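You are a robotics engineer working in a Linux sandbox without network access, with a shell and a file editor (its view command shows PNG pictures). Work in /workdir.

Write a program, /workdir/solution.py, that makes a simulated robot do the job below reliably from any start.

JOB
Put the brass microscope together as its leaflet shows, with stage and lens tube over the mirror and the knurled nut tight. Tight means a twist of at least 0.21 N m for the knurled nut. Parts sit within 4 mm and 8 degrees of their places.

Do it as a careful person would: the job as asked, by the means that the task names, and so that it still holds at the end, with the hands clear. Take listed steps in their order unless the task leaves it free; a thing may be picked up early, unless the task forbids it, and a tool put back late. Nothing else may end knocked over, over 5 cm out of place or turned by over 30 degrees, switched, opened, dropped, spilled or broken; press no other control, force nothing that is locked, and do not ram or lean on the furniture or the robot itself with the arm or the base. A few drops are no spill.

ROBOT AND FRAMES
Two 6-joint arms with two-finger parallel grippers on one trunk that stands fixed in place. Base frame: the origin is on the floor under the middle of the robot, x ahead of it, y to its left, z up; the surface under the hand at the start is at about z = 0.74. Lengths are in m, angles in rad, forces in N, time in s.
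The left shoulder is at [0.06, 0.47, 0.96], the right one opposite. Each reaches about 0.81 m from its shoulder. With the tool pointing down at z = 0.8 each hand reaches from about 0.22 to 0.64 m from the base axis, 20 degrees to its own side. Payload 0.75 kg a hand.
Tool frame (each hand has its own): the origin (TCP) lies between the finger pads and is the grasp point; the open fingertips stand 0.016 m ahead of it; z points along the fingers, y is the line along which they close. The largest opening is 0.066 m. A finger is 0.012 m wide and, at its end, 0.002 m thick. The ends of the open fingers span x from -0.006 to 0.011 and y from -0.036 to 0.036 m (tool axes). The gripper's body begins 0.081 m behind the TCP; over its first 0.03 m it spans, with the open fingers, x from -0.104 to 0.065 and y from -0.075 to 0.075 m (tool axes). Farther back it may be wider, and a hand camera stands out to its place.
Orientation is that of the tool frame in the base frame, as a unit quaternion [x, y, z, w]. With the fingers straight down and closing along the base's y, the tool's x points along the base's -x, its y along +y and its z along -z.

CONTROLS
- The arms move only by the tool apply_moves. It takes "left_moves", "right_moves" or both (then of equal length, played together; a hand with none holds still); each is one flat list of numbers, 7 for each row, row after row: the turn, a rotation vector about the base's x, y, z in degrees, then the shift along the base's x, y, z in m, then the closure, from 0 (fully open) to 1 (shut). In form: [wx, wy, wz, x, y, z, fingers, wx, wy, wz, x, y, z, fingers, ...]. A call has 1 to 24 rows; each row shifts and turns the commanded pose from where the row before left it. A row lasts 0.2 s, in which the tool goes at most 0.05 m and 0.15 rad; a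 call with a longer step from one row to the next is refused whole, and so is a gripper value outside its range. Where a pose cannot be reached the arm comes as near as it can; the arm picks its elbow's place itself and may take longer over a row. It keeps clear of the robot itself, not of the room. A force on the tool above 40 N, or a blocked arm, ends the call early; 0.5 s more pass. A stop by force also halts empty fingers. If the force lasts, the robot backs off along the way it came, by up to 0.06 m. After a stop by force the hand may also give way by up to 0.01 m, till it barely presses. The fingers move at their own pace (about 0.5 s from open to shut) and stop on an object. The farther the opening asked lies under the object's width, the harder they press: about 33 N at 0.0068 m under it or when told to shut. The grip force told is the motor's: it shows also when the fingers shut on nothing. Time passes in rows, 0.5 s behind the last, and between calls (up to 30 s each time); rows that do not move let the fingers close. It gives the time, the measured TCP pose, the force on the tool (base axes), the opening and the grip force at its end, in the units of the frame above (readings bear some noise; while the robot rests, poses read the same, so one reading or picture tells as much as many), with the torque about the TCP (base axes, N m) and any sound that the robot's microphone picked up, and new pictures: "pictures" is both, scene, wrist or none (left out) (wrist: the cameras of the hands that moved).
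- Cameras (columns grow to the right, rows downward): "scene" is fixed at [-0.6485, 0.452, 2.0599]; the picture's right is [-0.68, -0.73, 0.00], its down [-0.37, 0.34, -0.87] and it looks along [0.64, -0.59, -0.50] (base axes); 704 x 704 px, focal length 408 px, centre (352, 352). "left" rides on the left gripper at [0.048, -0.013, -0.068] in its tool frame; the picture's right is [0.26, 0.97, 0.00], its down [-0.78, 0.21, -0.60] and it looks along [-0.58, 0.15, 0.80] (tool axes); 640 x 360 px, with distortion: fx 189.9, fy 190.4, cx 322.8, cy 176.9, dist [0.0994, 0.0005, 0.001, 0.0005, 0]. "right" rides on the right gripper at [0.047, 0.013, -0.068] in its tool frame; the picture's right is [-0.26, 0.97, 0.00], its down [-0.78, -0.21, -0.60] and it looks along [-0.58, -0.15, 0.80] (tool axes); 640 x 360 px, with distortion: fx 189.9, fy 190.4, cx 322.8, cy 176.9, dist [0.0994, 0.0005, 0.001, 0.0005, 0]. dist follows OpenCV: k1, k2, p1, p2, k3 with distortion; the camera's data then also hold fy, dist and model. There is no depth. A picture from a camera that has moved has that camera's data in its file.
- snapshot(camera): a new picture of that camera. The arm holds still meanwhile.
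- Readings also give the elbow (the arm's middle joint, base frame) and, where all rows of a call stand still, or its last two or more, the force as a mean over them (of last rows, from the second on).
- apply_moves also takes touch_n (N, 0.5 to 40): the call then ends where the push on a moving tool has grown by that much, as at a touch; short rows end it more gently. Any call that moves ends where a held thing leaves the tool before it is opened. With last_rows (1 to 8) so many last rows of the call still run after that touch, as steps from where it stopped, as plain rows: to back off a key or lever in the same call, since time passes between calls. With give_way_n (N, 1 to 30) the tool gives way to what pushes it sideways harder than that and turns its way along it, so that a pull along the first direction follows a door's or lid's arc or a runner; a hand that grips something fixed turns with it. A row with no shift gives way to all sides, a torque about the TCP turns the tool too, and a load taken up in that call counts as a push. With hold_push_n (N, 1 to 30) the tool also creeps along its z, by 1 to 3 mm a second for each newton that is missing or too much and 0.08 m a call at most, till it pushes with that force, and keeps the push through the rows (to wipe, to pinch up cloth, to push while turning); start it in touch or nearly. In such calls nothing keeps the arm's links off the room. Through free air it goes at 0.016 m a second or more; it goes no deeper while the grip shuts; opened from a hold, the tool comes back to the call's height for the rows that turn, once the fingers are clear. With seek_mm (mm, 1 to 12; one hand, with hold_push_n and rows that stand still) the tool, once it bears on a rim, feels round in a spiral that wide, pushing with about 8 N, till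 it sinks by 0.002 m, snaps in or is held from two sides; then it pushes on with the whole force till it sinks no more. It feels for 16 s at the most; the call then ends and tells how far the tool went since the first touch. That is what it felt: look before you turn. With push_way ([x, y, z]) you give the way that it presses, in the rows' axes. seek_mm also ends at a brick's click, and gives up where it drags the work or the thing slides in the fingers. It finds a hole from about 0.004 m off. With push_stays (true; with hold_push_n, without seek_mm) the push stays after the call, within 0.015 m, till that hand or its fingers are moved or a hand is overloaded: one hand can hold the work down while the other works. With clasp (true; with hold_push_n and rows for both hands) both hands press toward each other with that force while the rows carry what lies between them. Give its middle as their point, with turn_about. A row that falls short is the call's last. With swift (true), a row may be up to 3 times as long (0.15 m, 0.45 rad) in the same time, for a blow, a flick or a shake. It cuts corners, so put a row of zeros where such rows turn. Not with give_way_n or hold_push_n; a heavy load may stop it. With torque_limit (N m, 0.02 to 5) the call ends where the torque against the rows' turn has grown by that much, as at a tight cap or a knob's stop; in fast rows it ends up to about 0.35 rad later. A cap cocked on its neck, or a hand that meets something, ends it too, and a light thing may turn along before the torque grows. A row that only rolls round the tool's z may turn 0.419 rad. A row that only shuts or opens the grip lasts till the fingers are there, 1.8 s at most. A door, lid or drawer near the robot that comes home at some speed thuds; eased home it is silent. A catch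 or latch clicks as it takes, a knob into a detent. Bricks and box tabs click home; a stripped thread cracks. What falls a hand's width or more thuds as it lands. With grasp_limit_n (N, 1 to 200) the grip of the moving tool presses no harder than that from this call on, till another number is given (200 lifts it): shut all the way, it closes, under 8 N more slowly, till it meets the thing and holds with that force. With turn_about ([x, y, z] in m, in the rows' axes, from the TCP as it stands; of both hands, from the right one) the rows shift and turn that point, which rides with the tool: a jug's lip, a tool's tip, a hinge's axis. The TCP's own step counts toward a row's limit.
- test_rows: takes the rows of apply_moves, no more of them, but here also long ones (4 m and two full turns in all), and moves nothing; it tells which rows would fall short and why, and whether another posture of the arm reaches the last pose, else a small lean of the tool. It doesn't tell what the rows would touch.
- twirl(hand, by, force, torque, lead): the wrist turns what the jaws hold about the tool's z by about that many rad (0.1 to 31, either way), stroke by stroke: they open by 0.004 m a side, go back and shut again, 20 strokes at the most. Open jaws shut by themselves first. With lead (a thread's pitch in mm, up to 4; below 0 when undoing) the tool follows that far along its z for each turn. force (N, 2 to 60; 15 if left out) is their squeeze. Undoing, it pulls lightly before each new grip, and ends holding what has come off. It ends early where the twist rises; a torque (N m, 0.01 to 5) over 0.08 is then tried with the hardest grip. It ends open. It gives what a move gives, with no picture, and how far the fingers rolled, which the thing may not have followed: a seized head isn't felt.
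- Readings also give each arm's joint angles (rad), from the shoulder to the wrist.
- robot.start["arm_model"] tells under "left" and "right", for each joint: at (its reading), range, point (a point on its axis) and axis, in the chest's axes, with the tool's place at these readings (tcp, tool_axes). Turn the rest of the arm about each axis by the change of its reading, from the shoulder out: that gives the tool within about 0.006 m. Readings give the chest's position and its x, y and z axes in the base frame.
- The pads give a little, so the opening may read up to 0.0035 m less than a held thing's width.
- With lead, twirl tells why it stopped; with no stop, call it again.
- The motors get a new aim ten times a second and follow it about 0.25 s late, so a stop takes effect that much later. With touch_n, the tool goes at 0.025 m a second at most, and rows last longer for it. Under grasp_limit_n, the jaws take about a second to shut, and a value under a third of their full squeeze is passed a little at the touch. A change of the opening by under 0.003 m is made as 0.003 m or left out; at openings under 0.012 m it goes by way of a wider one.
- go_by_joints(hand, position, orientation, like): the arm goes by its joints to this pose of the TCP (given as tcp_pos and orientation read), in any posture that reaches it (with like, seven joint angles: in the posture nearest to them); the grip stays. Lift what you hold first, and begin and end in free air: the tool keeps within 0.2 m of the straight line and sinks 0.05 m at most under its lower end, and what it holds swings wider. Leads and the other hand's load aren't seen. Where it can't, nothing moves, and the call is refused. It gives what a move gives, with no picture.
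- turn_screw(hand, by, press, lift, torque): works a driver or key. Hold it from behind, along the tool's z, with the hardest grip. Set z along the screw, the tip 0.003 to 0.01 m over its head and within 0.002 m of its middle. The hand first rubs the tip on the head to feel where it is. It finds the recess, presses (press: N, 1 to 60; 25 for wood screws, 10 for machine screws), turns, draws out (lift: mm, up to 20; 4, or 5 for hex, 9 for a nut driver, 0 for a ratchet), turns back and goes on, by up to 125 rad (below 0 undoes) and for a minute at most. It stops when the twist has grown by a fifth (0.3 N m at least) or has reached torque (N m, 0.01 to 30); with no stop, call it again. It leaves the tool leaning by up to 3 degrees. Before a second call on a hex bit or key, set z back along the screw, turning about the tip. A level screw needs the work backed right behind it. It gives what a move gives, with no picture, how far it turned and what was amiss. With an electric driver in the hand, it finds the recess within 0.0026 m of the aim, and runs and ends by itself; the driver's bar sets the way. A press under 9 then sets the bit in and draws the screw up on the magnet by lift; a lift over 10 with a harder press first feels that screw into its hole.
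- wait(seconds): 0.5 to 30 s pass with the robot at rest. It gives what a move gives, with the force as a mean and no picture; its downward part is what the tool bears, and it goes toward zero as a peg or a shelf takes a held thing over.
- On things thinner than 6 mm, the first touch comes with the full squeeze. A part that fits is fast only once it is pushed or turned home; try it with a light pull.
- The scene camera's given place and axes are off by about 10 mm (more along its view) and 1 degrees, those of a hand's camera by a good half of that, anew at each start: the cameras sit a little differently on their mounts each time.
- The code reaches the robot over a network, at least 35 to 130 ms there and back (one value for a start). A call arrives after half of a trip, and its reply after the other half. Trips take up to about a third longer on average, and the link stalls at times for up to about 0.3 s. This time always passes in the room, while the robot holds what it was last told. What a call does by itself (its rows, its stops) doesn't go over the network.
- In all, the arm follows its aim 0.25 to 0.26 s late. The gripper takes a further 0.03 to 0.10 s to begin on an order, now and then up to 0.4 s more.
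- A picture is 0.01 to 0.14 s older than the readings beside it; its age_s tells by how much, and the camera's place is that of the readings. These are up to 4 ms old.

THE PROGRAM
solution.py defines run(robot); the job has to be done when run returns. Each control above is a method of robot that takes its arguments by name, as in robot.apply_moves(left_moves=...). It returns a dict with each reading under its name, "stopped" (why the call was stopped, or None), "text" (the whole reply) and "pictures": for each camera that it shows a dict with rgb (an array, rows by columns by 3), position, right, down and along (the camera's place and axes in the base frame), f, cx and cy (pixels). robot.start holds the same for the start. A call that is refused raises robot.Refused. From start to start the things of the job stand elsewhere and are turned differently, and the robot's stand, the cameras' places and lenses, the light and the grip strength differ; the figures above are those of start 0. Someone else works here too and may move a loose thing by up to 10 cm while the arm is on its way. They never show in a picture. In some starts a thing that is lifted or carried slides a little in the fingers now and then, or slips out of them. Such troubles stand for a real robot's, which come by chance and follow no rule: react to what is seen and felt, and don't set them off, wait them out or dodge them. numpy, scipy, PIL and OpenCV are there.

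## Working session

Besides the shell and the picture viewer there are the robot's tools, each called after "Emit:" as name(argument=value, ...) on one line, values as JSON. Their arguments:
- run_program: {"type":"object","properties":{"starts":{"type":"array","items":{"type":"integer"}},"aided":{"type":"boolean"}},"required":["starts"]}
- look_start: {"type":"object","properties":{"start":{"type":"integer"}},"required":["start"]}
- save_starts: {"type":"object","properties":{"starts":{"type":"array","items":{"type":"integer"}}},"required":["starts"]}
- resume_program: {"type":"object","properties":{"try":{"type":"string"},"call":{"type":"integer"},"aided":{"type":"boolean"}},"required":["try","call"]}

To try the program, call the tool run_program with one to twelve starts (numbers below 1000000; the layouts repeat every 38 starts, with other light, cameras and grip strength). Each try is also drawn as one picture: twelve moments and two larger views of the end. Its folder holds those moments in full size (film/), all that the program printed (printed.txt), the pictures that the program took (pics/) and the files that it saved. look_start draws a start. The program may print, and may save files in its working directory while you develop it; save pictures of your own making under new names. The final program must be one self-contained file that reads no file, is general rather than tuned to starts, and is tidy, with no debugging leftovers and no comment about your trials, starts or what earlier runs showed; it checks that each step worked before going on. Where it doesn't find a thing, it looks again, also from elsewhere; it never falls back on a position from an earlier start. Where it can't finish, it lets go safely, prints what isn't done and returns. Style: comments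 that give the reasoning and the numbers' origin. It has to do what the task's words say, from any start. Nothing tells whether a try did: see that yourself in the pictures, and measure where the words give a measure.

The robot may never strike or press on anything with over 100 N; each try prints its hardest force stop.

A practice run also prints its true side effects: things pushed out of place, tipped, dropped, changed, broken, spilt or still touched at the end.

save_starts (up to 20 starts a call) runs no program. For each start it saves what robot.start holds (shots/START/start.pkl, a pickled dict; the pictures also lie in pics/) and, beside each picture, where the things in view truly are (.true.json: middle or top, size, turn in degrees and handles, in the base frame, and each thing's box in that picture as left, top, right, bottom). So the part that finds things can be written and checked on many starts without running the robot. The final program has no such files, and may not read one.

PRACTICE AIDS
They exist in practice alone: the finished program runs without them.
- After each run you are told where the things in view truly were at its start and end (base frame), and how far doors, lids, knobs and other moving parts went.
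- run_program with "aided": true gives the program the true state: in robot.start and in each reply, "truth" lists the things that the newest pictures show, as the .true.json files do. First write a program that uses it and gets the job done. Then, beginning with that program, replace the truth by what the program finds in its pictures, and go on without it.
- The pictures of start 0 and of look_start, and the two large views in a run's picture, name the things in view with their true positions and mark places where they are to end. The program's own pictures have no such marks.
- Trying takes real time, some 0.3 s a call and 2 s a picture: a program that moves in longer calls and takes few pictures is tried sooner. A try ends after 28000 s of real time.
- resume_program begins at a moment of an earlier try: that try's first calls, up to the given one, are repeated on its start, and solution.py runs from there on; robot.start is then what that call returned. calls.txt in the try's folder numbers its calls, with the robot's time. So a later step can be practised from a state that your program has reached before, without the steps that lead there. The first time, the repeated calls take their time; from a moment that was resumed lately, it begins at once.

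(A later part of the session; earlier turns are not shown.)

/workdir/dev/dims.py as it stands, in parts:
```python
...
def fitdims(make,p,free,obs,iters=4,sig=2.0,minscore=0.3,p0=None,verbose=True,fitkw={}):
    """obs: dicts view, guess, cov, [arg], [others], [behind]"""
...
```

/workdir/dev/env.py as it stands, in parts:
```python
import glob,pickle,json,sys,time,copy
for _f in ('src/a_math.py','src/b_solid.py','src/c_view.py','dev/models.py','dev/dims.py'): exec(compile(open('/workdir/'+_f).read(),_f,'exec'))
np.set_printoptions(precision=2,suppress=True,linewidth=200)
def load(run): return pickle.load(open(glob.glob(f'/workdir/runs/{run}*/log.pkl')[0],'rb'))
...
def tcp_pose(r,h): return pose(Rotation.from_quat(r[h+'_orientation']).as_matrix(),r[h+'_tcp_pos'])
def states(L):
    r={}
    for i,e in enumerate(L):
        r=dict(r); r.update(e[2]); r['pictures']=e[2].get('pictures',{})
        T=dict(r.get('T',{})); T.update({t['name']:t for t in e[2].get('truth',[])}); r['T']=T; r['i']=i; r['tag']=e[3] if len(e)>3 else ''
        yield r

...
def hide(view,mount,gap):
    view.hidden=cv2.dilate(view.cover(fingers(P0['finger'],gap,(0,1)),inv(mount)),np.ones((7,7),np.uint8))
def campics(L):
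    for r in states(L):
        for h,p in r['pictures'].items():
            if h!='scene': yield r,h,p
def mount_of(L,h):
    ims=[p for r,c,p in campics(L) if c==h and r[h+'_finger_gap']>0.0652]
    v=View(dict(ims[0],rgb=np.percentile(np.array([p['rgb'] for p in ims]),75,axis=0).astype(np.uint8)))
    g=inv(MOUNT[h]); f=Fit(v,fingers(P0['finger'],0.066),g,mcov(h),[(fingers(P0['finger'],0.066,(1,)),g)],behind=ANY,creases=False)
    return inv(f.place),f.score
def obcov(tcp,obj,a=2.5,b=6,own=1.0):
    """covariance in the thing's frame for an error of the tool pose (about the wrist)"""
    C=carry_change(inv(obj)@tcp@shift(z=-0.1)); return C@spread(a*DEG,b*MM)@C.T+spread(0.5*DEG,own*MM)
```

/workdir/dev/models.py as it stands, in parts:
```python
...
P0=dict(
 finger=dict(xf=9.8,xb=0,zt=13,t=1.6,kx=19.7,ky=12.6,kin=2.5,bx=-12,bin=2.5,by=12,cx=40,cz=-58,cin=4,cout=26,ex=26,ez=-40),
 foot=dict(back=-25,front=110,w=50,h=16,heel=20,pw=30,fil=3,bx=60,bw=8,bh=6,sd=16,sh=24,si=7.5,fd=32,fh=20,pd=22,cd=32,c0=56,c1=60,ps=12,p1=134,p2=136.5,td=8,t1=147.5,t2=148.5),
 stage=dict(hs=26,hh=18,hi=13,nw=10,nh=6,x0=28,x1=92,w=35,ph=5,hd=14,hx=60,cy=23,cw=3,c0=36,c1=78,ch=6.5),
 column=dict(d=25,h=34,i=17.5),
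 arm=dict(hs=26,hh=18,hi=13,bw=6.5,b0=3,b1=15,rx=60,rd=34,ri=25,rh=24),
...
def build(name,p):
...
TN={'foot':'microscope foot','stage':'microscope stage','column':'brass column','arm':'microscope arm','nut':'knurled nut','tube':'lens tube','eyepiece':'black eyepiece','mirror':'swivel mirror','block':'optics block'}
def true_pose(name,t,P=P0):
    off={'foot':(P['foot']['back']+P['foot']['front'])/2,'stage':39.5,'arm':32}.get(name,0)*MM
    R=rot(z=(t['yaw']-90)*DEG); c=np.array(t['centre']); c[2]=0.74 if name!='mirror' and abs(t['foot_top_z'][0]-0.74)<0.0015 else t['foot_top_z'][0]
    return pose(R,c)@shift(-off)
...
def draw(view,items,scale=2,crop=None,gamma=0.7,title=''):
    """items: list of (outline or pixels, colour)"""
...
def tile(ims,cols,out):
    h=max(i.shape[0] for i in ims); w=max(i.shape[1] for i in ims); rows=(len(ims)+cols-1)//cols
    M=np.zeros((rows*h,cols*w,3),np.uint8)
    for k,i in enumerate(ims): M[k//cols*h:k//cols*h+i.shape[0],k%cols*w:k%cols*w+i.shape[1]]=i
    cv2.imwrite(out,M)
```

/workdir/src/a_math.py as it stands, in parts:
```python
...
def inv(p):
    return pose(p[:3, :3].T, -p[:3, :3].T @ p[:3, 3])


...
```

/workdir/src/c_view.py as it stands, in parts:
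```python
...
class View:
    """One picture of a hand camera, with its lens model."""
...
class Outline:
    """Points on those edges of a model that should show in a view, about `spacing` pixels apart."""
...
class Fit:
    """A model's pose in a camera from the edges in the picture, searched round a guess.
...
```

View /workdir/pics/f.png

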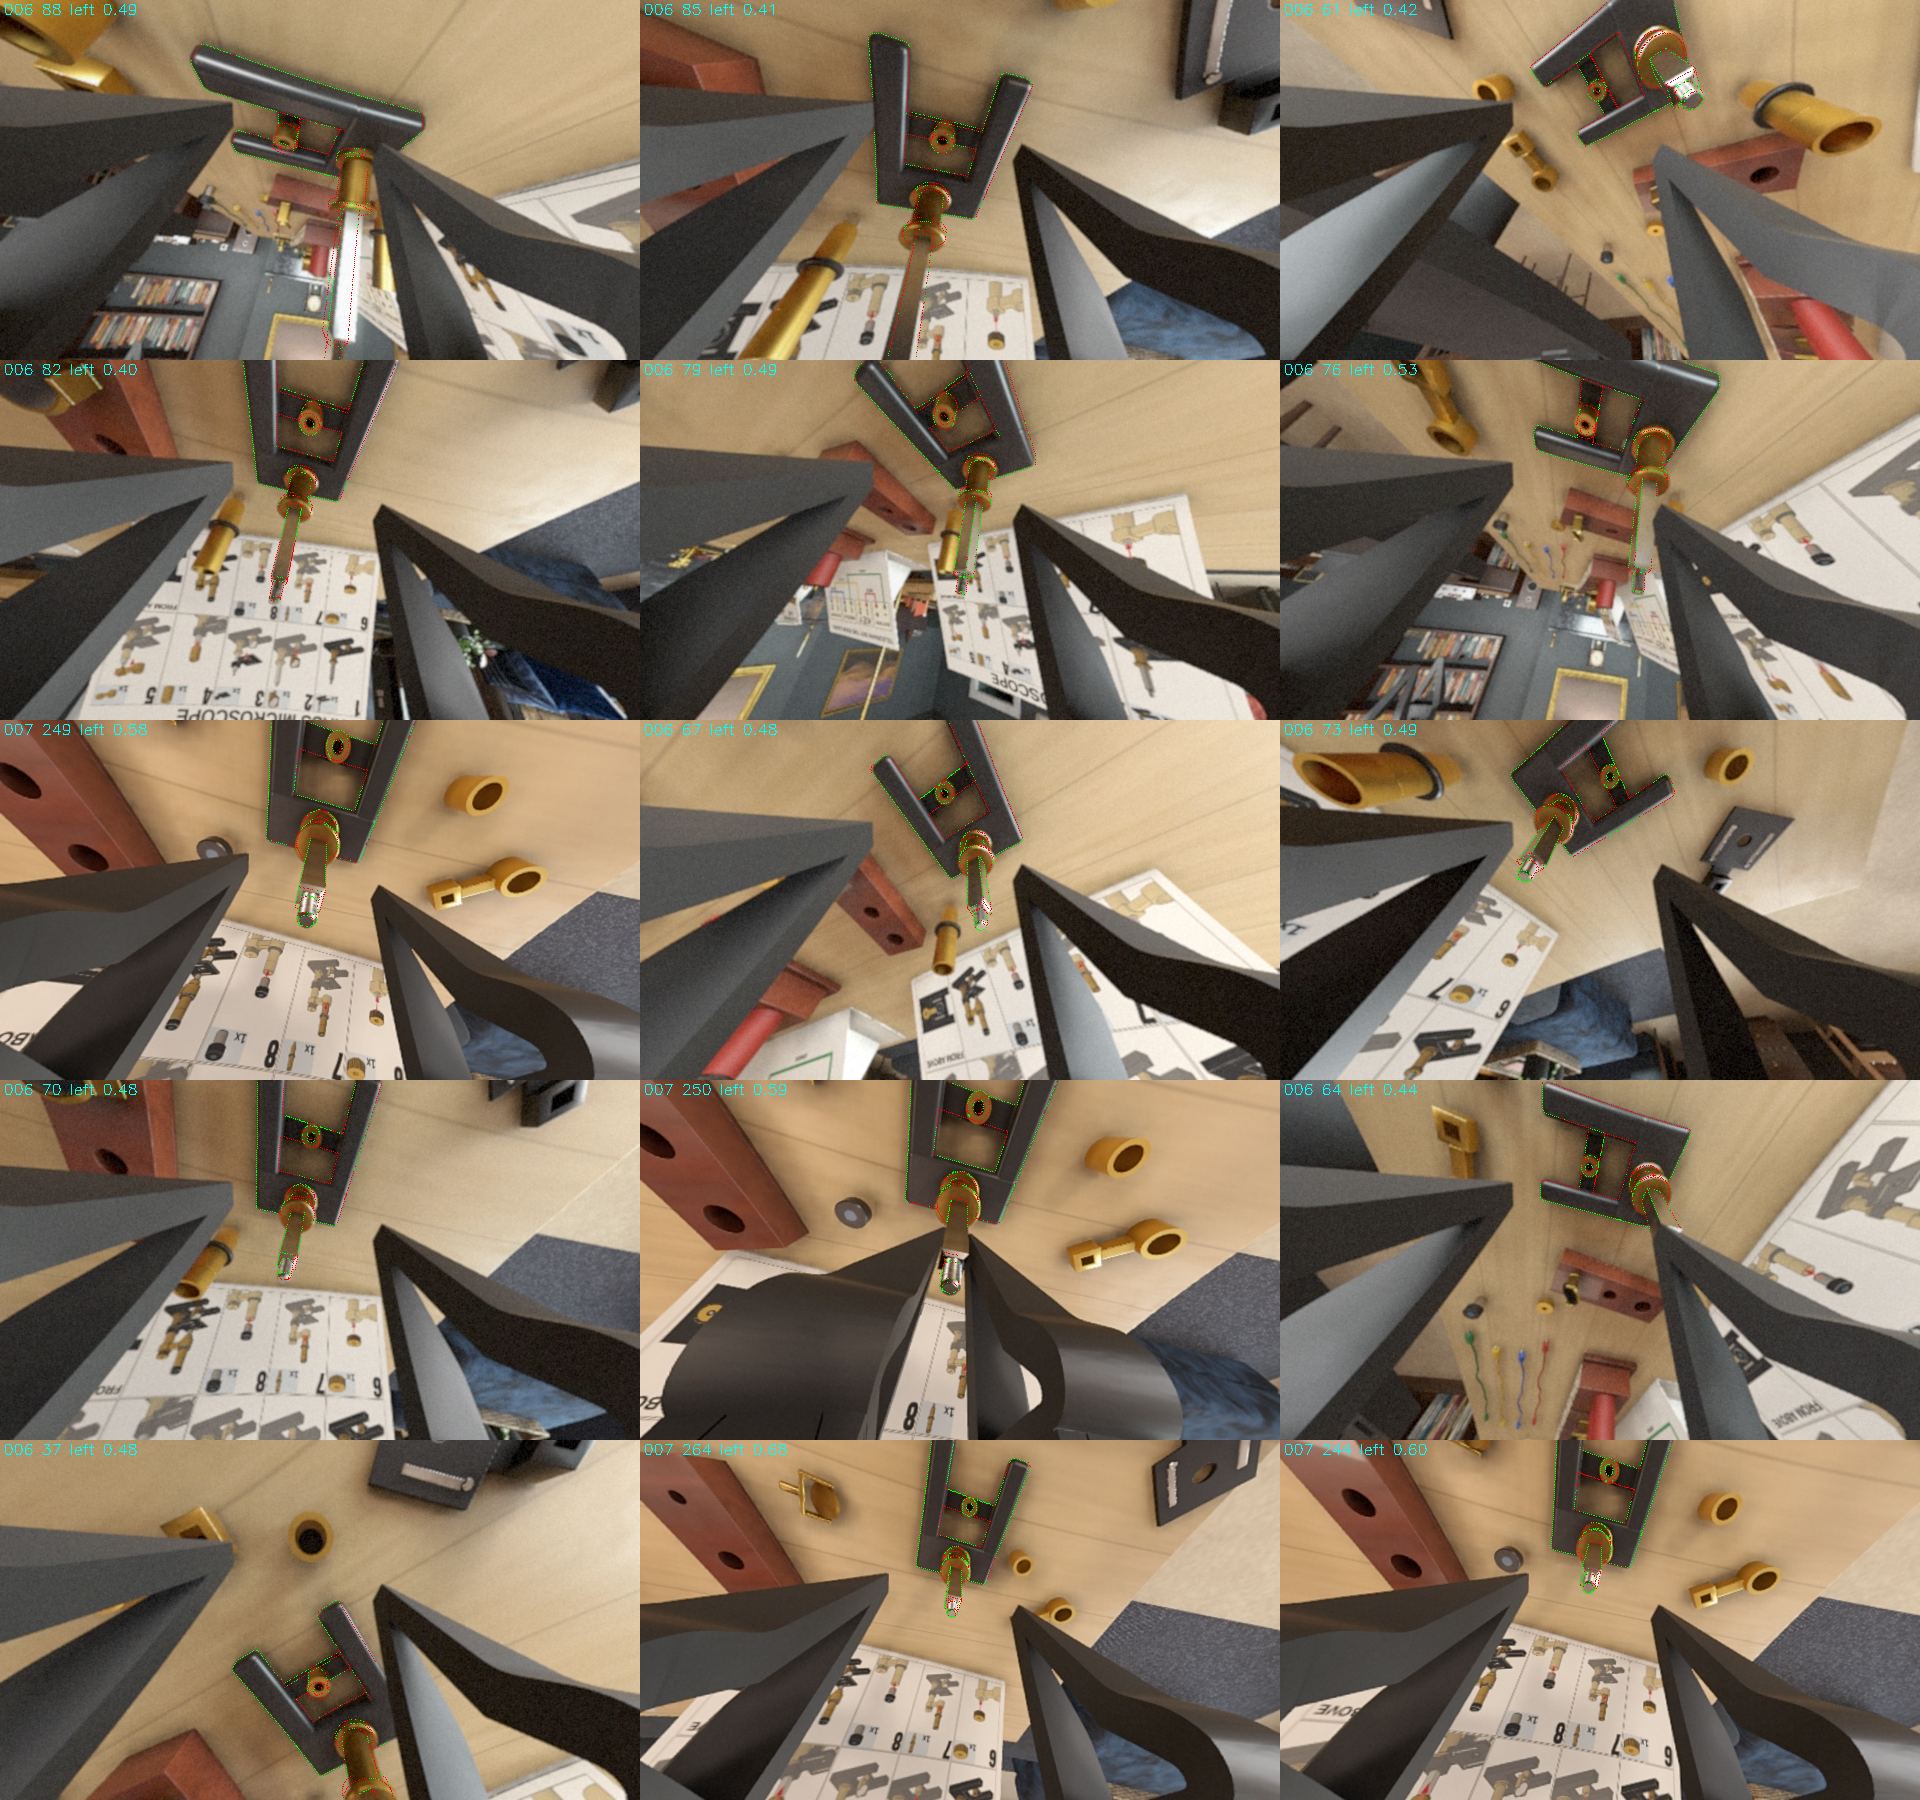

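```bash
cd /workdir; cat >> dev/dims.py <<'EOF'
def collect(name,runs,P,minpts=60,maxtilt=1):
    obs=[]; S=build(name,P[name]); SS={n:build(n,P[n]) for n in TN}
    for run in runs:
        L=load(run); M={h:mount_of(L,h)[0] for h in ('left','right')}; allT=list(states(L))[-1]['T']
        for r,h,p in campics(L):
            T=dict(allT); T.update(r['T']); t=T.get(TN[name])
            if t is None or t.get('tilt',0)>maxtilt or t['foot_top_z'][0]>0.765: continue
            X=true_pose(name,t,P); tcp=tcp_pose(r,h); v=View(p); cam=tcp@M[h]
            if (inv(cam)@X)[2,3]<0.02: continue
            hide(v,M[h],r[h+'_finger_gap'])
            if len(Outline(v,S,inv(cam)@X))<minpts: continue
            cov=obcov(tcp,X,2,5)
            if name!='foot' and T[TN['foot']].get('tilt',0)<1:
                F=true_pose('foot',T[TN['foot']],P); f=Fit(v,SS['foot'],inv(cam)@F,obcov(tcp,F,2,5))
                if f.score>0.45 and f.count>150: cam=F@inv(f.place); cov=obcov(cam@inv(M[h]),X,0.7,2,1.5)
            others=[(SS[n],inv(cam)@true_pose(n,T[TN[n]],P)) for n in TN if n!=name and TN[n] in T and T[TN[n]].get('tilt',0)<1]
            obs.append(dict(view=v,guess=inv(cam)@X,cov=cov,others=others,tag=f'{run} {r["i"]} {h}',X=X,tcp=tcp,mount=M[h],h=h,q=r[h+'_joint angles']))
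    return obs
def show(obs,out='/workdir/pics/f.png',n=12,cols=4,size=450):
    ims=[]
    for o in sorted([o for o in obs if o['fit'].count],key=lambda o:-o['fit'].count)[:n]:
        px=o['fit'].outline.pixels; c=(px.min(0)+px.max(0))/2; hh=int((px.max(0)-px.min(0)).max()/2+8); sc=size/(2*hh)
        ims.append(draw(o['view'],[(o['fit'].outline,o['fit'].hits)],scale=sc,crop=(*c,hh),title=o['tag']+' %.2f'%o['fit'].score))
    tile(ims,cols,out)
EOF
cat > /tmp/t.py <<'EOF'
exec(open('/workdir/dev/env.py').read())
name=sys.argv[1]; free=sys.argv[2].split(',')
obs=collect(name,('006','007'),P0,minpts=250 if name=='foot' else 50); print(len(obs))
p=fitdims(lambda p,a:build(name,p),P0[name],free,obs,iters=6,minscore=0.35)
print(p); print(np.array([o['fit'].score for o in obs]))
show(obs,f'/workdir/pics/f_{name}.png')
EOF
time python3 /tmp/t.py foot back,h,heel,pw,fil,bx,bw,bh,sd,sh,si,fd,fh,pd,cd,c0,c1,ps,p1,p2,td,t1,t2,front
```

```text
58
0 score 0.495 back=-25.07 h=16.18 heel=21.12 pw=29.6 fil=4.06 bx=60.62 bw=8.42 bh=4.41 sd=16.79 sh=22.48 si=7.1 fd=33.39 fh=20.18 pd=22.83 cd=32.94 c0=56.81 c1=59.94 ps=12.01 p1=133.74 p2=136.16 td=7.84 t1=147.49 t2=148.19 front=110.73
1 score 0.523 back=-24.51 h=16.5 heel=22.15 pw=29.38 fil=4.85 bx=61.2 bw=8.71 bh=3.48 sd=17.42 sh=21.29 si=6.95 fd=34.65 fh=19.99 pd=23.62 cd=33.77 c0=57.68 c1=59.92 ps=12.1 p1=133.65 p2=135.91 td=7.79 t1=147.6 t2=148.14 front=111.55
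2 score 0.544 back=-24.27 h=16.51 heel=22.53 pw=29.19 fil=5.24 bx=61.3 bw=8.79 bh=3.21 sd=17.53 sh=20.27 si=7.15 fd=35.2 fh=19.88 pd=23.85 cd=34.3 c0=58.31 c1=60.14 ps=12.24 p1=133.23 p2=135.54 td=7.8 t1=147.24 t2=147.7 front=111.79
3 score 0.555 back=-24.09 h=16.28 heel=22.71 pw=29.07 fil=5.21 bx=61.37 bw=8.84 bh=3.17 sd=17.66 sh=19.37 si=7.2 fd=35.67 fh=19.86 pd=23.87 cd=34.65 c0=58.64 c1=60.21 ps=12.29 p1=132.78 p2=135.19 td=7.93 t1=146.88 t2=147.39 front=111.86
4 score 0.561 back=-24.1 h=16.18 heel=22.8 pw=28.87 fil=5.35 bx=61.3 bw=8.85 bh=3.18 sd=17.77 sh=18.74 si=7.3 fd=35.87 fh=20.0 pd=23.9 cd=34.86 c0=58.92 c1=60.25 ps=12.32 p1=132.11 p2=134.52 td=8.02 t1=146.38 t2=146.89 front=111.74
5 score 0.569 back=-24.1 h=16.12 heel=22.84 pw=28.79 fil=5.38 bx=61.31 bw=8.85 bh=3.26 sd=17.87 sh=18.49 si=7.35 fd=35.96 fh=20.14 pd=23.88 cd=34.95 c0=59.11 c1=60.4 ps=12.32 p1=131.81 p2=134.28 td=8.05 t1=146.31 t2=146.75 front=111.77
sd back=0.12 h=0.11 heel=0.09 pw=0.07 fil=0.13 bx=0.10 bw=0.03 bh=0.09 sd=0.06 sh=0.09 si=0.14 fd=0.10 fh=0.13 pd=0.13 cd=0.10 c0=0.18 c1=0.14 ps=0.05 p1=0.23 p2=0.23 td=0.09 t1=0.22 t2=0.22 front=0.13
{'back': -24.1, 'front': 111.77, 'w': 50, 'h': 16.12, 'heel': 22.84, 'pw': 28.79, 'fil': 5.38, 'bx': 61.31, 'bw': 8.85, 'bh': 3.26, 'sd': 17.87, 'sh': 18.49, 'si': 7.35, 'fd': 35.96, 'fh': 20.14, 'pd': 23.88, 'cd': 34.95, 'c0': 59.11, 'c1': 60.4, 'ps': 12.32, 'p1': 131.81, 'p2': 134.28, 'td': 8.05, 't1': 146.31, 't2': 146.75}
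[0.61 0.75 0.69 0.74 0.63 0.63 0.46 0.6  0.56 0.54 0.53 0.52 0.51 0.57 0.57 0.59 0.63 0.62 0.5  0.49 0.63 0.3  0.43 0.38 0.73 0.77 0.26 0.25 0.25 0.77 0.76 0.59 0.75 0.76 0.43 0.32 0.34 0.69 0.7
 0.3  0.29 0.28 0.3  0.74 0.74 0.62 0.69 0.72 0.34 0.34 0.74 0.74 0.68 0.68 0.75 0.71 0.72 0.8 ]
real	0m27.693s
user	0m52.619s
sys	0m0.719s
```

View /workdir/pics/f_foot.png

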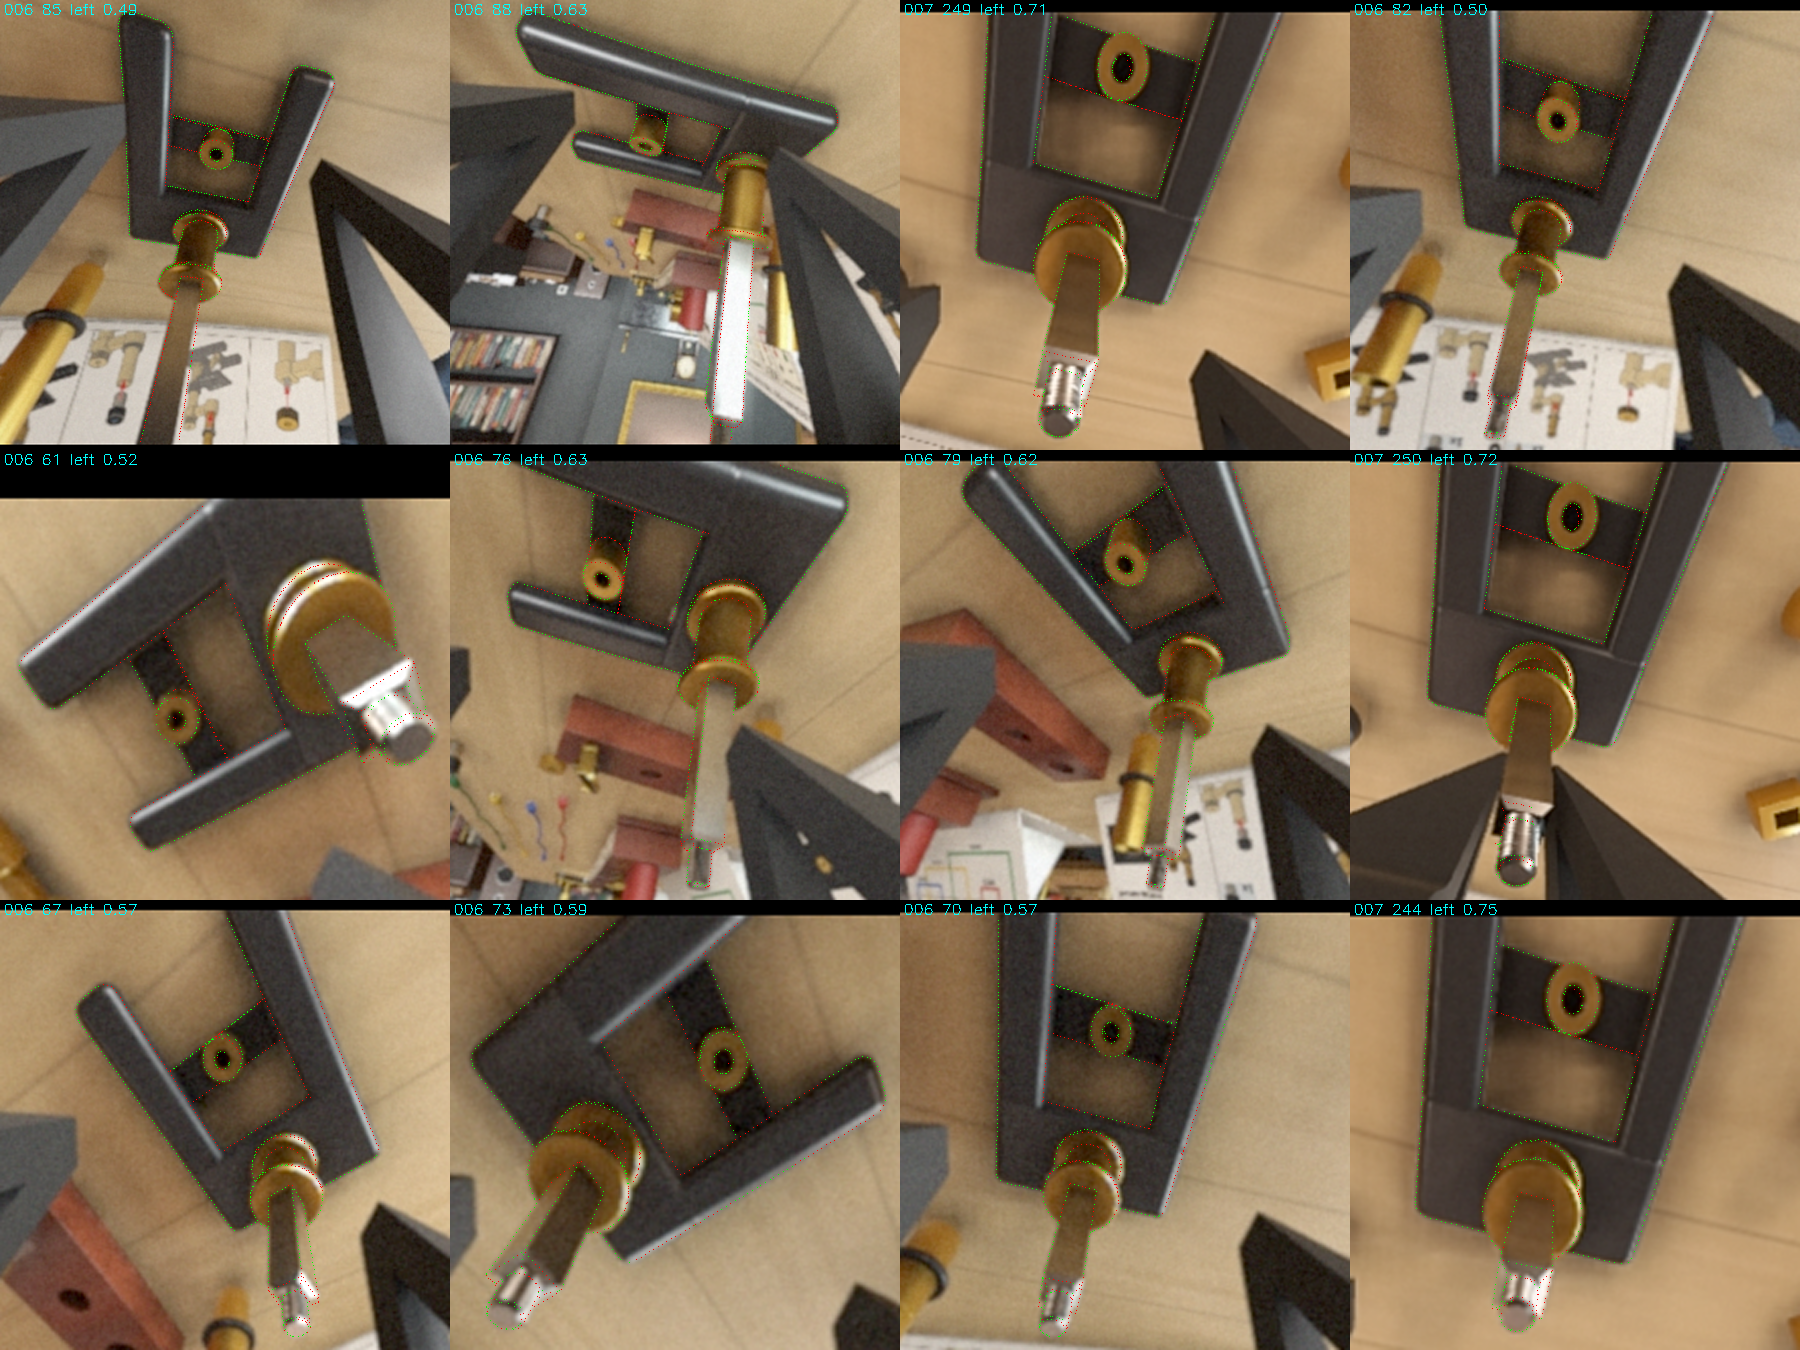

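```bash
cd /workdir; python3 - <<'EOF'
s=open('dev/models.py').read()
a=s.index(" foot=dict("); b=s.index("\n",a)
s=s[:a]+" foot=dict(back=-23.3,front=111.7,w=50,h=16,heel=23,pw=28.5,fil=4.5,bx=61.5,bw=9,bh=3.5,sd=18,sh=18.5,si=7.4,fd=36,fh=20,pd=24,cd=35,c0=59,c1=61.5,ps=12.1,p1=133.5,p2=136,td=8,t1=148,t2=148.5),"+s[b:]
open('dev/models.py','w').write(s)
EOF
export OMP_NUM_THREADS=1 OPENBLAS_NUM_THREADS=1
(python3 /tmp/t.py stage hs,hh,hi,nw,nh,x0,x1,ph,hd,hx,cy,cw,c0,c1,ch > /tmp/o1; python3 /tmp/t.py column d,h,i >> /tmp/o1;  python3 /tmp/t.py tube d,i,cd,c0,c1,n0,n1,nd,od >> /tmp/o1) & (python3 /tmp/t.py arm hs,hh,hi,bw,b0,b1,rx,rd,ri,rh > /tmp/o2;  python3 /tmp/t.py nut d,h,i >> /tmp/o2; python3 /tmp/t.py eyepiece d,h,c0,bd,ld >> /tmp/o2; python3 /tmp/t.py mirror pd,b0,b1,w,t,s,sh,cz,dd,dt,tilt,gd >> /tmp/o2); wait; grep -v '^[0-3] ' /tmp/o1 /tmp/o2 -h
```

```text
54
4 score 0.689 hs=25.47 hh=18.22 hi=12.5 nw=11.54 nh=6.05 x0=24.63 x1=92.65 ph=5.05 hd=15.76 hx=60.47 cy=24.25 cw=2.77 c0=35.94 c1=76.97 ch=6.02
5 score 0.698 hs=25.54 hh=18.16 hi=12.53 nw=11.85 nh=6.04 x0=24.51 x1=92.57 ph=5.01 hd=15.75 hx=60.43 cy=24.26 cw=2.77 c0=35.94 c1=76.77 ch=5.98
sd hs=0.06 hh=0.07 hi=0.06 nw=0.07 nh=0.12 x0=0.06 x1=0.10 ph=0.05 hd=0.08 hx=0.10 cy=0.02 cw=0.02 c0=0.10 c1=0.12 ch=0.06
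{'hs': 25.54, 'hh': 18.16, 'hi': 12.53, 'nw': 11.85, 'nh': 6.04, 'x0': 24.51, 'x1': 92.57, 'w': 35, 'ph': 5.01, 'hd': 15.75, 'hx': 60.43, 'cy': 24.26, 'cw': 2.77, 'c0': 35.94, 'c1': 76.77, 'ch': 5.98}
[0.76 0.69 0.77 0.76 0.77 0.72 0.69 0.72 0.82 0.72 0.55 0.64 0.56 0.46 0.63 0.5  0.44 0.54 0.72 0.54 0.79 0.52 0.58 0.47 0.45 0.75 0.41 0.76 0.76 0.75 0.84 0.85 0.85 0.63 0.68 0.73 0.83 0.84 0.8
 0.81 0.75 0.85 0.83 0.83 0.67 0.71 0.73 0.75 0.83 0.84 0.7  0.7  0.72 0.67]
46
4 score 0.681 d=24.84 h=35.06 i=17.32
5 score 0.689 d=24.85 h=35.13 i=17.33
sd d=0.07 h=0.13 i=0.06
{'d': 24.85, 'h': 35.13, 'i': 17.33}
[0.78 0.87 0.87 0.9  0.82 0.82 0.72 0.86 0.9  0.42 0.59 0.75 0.92 0.93 0.8  0.28 0.32 0.82 0.76 0.7  0.34 0.52 0.51 0.18 0.31 0.76 0.9  0.95 0.98 0.97 0.96 0.89 0.17 0.17 0.24 0.46 0.83 0.47 0.29
 0.3  0.97 0.97 0.96 0.97 0.93 0.85]
37
4 score 0.526 d=23.43 i=18.28 cd=33.22 c0=56.07 c1=59.98 n0=14.82 n1=18.42 nd=16.61 od=13.22
5 score 0.522 d=23.49 i=18.28 cd=33.23 c0=56.05 c1=59.98 n0=14.8 n1=18.49 nd=16.39 od=13.26
sd d=0.07 i=0.10 cd=0.11 c0=0.13 c1=0.12 n0=0.44 n1=0.18 nd=1.09 od=0.20
{'d': 23.49, 'i': 18.28, 'h': 111, 'cd': 33.23, 'c0': 56.05, 'c1': 59.98, 'n0': 14.8, 'n1': 18.49, 'nd': 16.39, 'od': 13.26}
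[0.69 0.5  0.55 0.28 0.58 0.6  0.5  0.8  0.67 0.65 0.77 0.56 0.52 0.48 0.27 0.65 0.61 0.45 0.22 0.18 0.24 0.32 0.78 0.59 0.82 0.27 0.33 0.66 0.31 0.67 0.68 0.43 0.69 0.71 0.64 0.43 0.24]
43
4 score 0.574 hs=25.6 hh=17.87 hi=12.3 bw=6.76 b0=2.78 b1=15.22 rx=60.69 rd=34.1 ri=24.23 rh=24.48
5 score 0.575 hs=25.61 hh=17.87 hi=12.29 bw=6.81 b0=2.84 b1=15.21 rx=60.7 rd=34.11 ri=24.24 rh=24.49
sd hs=0.09 hh=0.10 hi=0.08 bw=0.04 b0=0.14 b1=0.11 rx=0.18 rd=0.12 ri=0.09 rh=0.12
{'hs': 25.61, 'hh': 17.87, 'hi': 12.29, 'bw': 6.81, 'b0': 2.84, 'b1': 15.21, 'rx': 60.7, 'rd': 34.11, 'ri': 24.24, 'rh': 24.49}
[0.69 0.77 0.8  0.9  0.83 0.   0.67 0.7  0.72 0.67 0.62 0.88 0.85 0.77 0.82 0.95 0.18 0.19 0.84 0.07 0.22 0.27 0.27 0.43 0.41 0.88 0.89 0.95 0.28 0.2  0.67 0.69 0.72 0.   0.22 0.22 0.4  0.41 0.78
 0.69 0.72 0.75 0.76]
26
4 score 0.816 d=30.56 h=11.15 i=8.43
5 score 0.798 d=30.51 h=11.13 i=8.42
sd d=0.10 h=0.10 i=0.08
{'d': 30.51, 'h': 11.13, 'i': 8.42}
[0.88 0.92 0.9  0.95 0.92 0.9  0.91 0.95 0.7  0.77 0.28 0.94 0.91 0.74 0.91 0.93 0.13 0.93 0.94 0.81 0.68 0.85 0.16 0.95 0.96 0.84]
33
4 score 0.735 d=26.33 h=32.26 c0=20.07 bd=18.1 ld=10.18
5 score 0.727 d=26.33 h=32.17 c0=20.01 bd=18.15 ld=10.15
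sd d=0.08 h=0.12 c0=0.12 bd=0.09 ld=0.07
{'d': 26.33, 'h': 32.17, 'c0': 20.01, 'bd': 18.15, 'ld': 10.15}
[0.74 0.85 0.8  0.81 0.86 0.74 0.7  0.73 0.68 0.71 0.8  0.81 0.77 0.58 0.32 0.76 0.74 0.76 0.75 0.68 0.64 0.72 0.73 0.75 0.74 0.76 0.16 0.84 0.83 0.8  0.76 0.8  0.87]
24
4 score 0.608 pd=4.61 b0=16.23 b1=17.96 w=19.34 t=2.04 s=5.81 sh=40.28 cz=34.74 dd=33.94 dt=2.97 tilt=39.07 gd=30.8
5 score 0.617 pd=5.59 b0=15.76 b1=17.84 w=19.3 t=1.94 s=5.88 sh=40.13 cz=34.53 dd=33.82 dt=3.16 tilt=39.36 gd=30.74
sd pd=1.25 b0=0.74 b1=0.75 w=0.09 t=0.07 s=0.04 sh=0.71 cz=0.71 dd=0.14 dt=0.09 tilt=0.31 gd=0.13
{'pd': 5.59, 'b0': 15.76, 'b1': 17.84, 'w': 19.3, 't': 1.94, 's': 5.88, 'sh': 40.13, 'cz': 34.53, 'dd': 33.82, 'dt': 3.16, 'tilt': 39.36, 'gd': 30.74}
[0.79 0.42 0.67 0.61 0.58 0.59 0.27 0.76 0.31 0.52 0.63 0.73 0.65 0.57 0.63 0.6  0.8  0.57 0.67 0.78 0.72 0.68 0.52 0.72]
```

```bash
cd /workdir; python3 - <<'EOF'
import cv2,numpy as np
def top(n,r): 
    a=cv2.imread(f'pics/f_{n}.png'); a=a[:450*r]; 
    return cv2.copyMakeBorder(a,0,0,0,max(0,1810-a.shape[1]),0)[:,:1800]
cv2.imwrite('pics/f.png',np.vstack([top('stage',2),top('arm',2)]))
cv2.imwrite('pics/g.png',np.vstack([top('tube',1),top('eyepiece',1),top('nut',1),top('mirror',1)]))
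EOF
```

```text
(no output)
```

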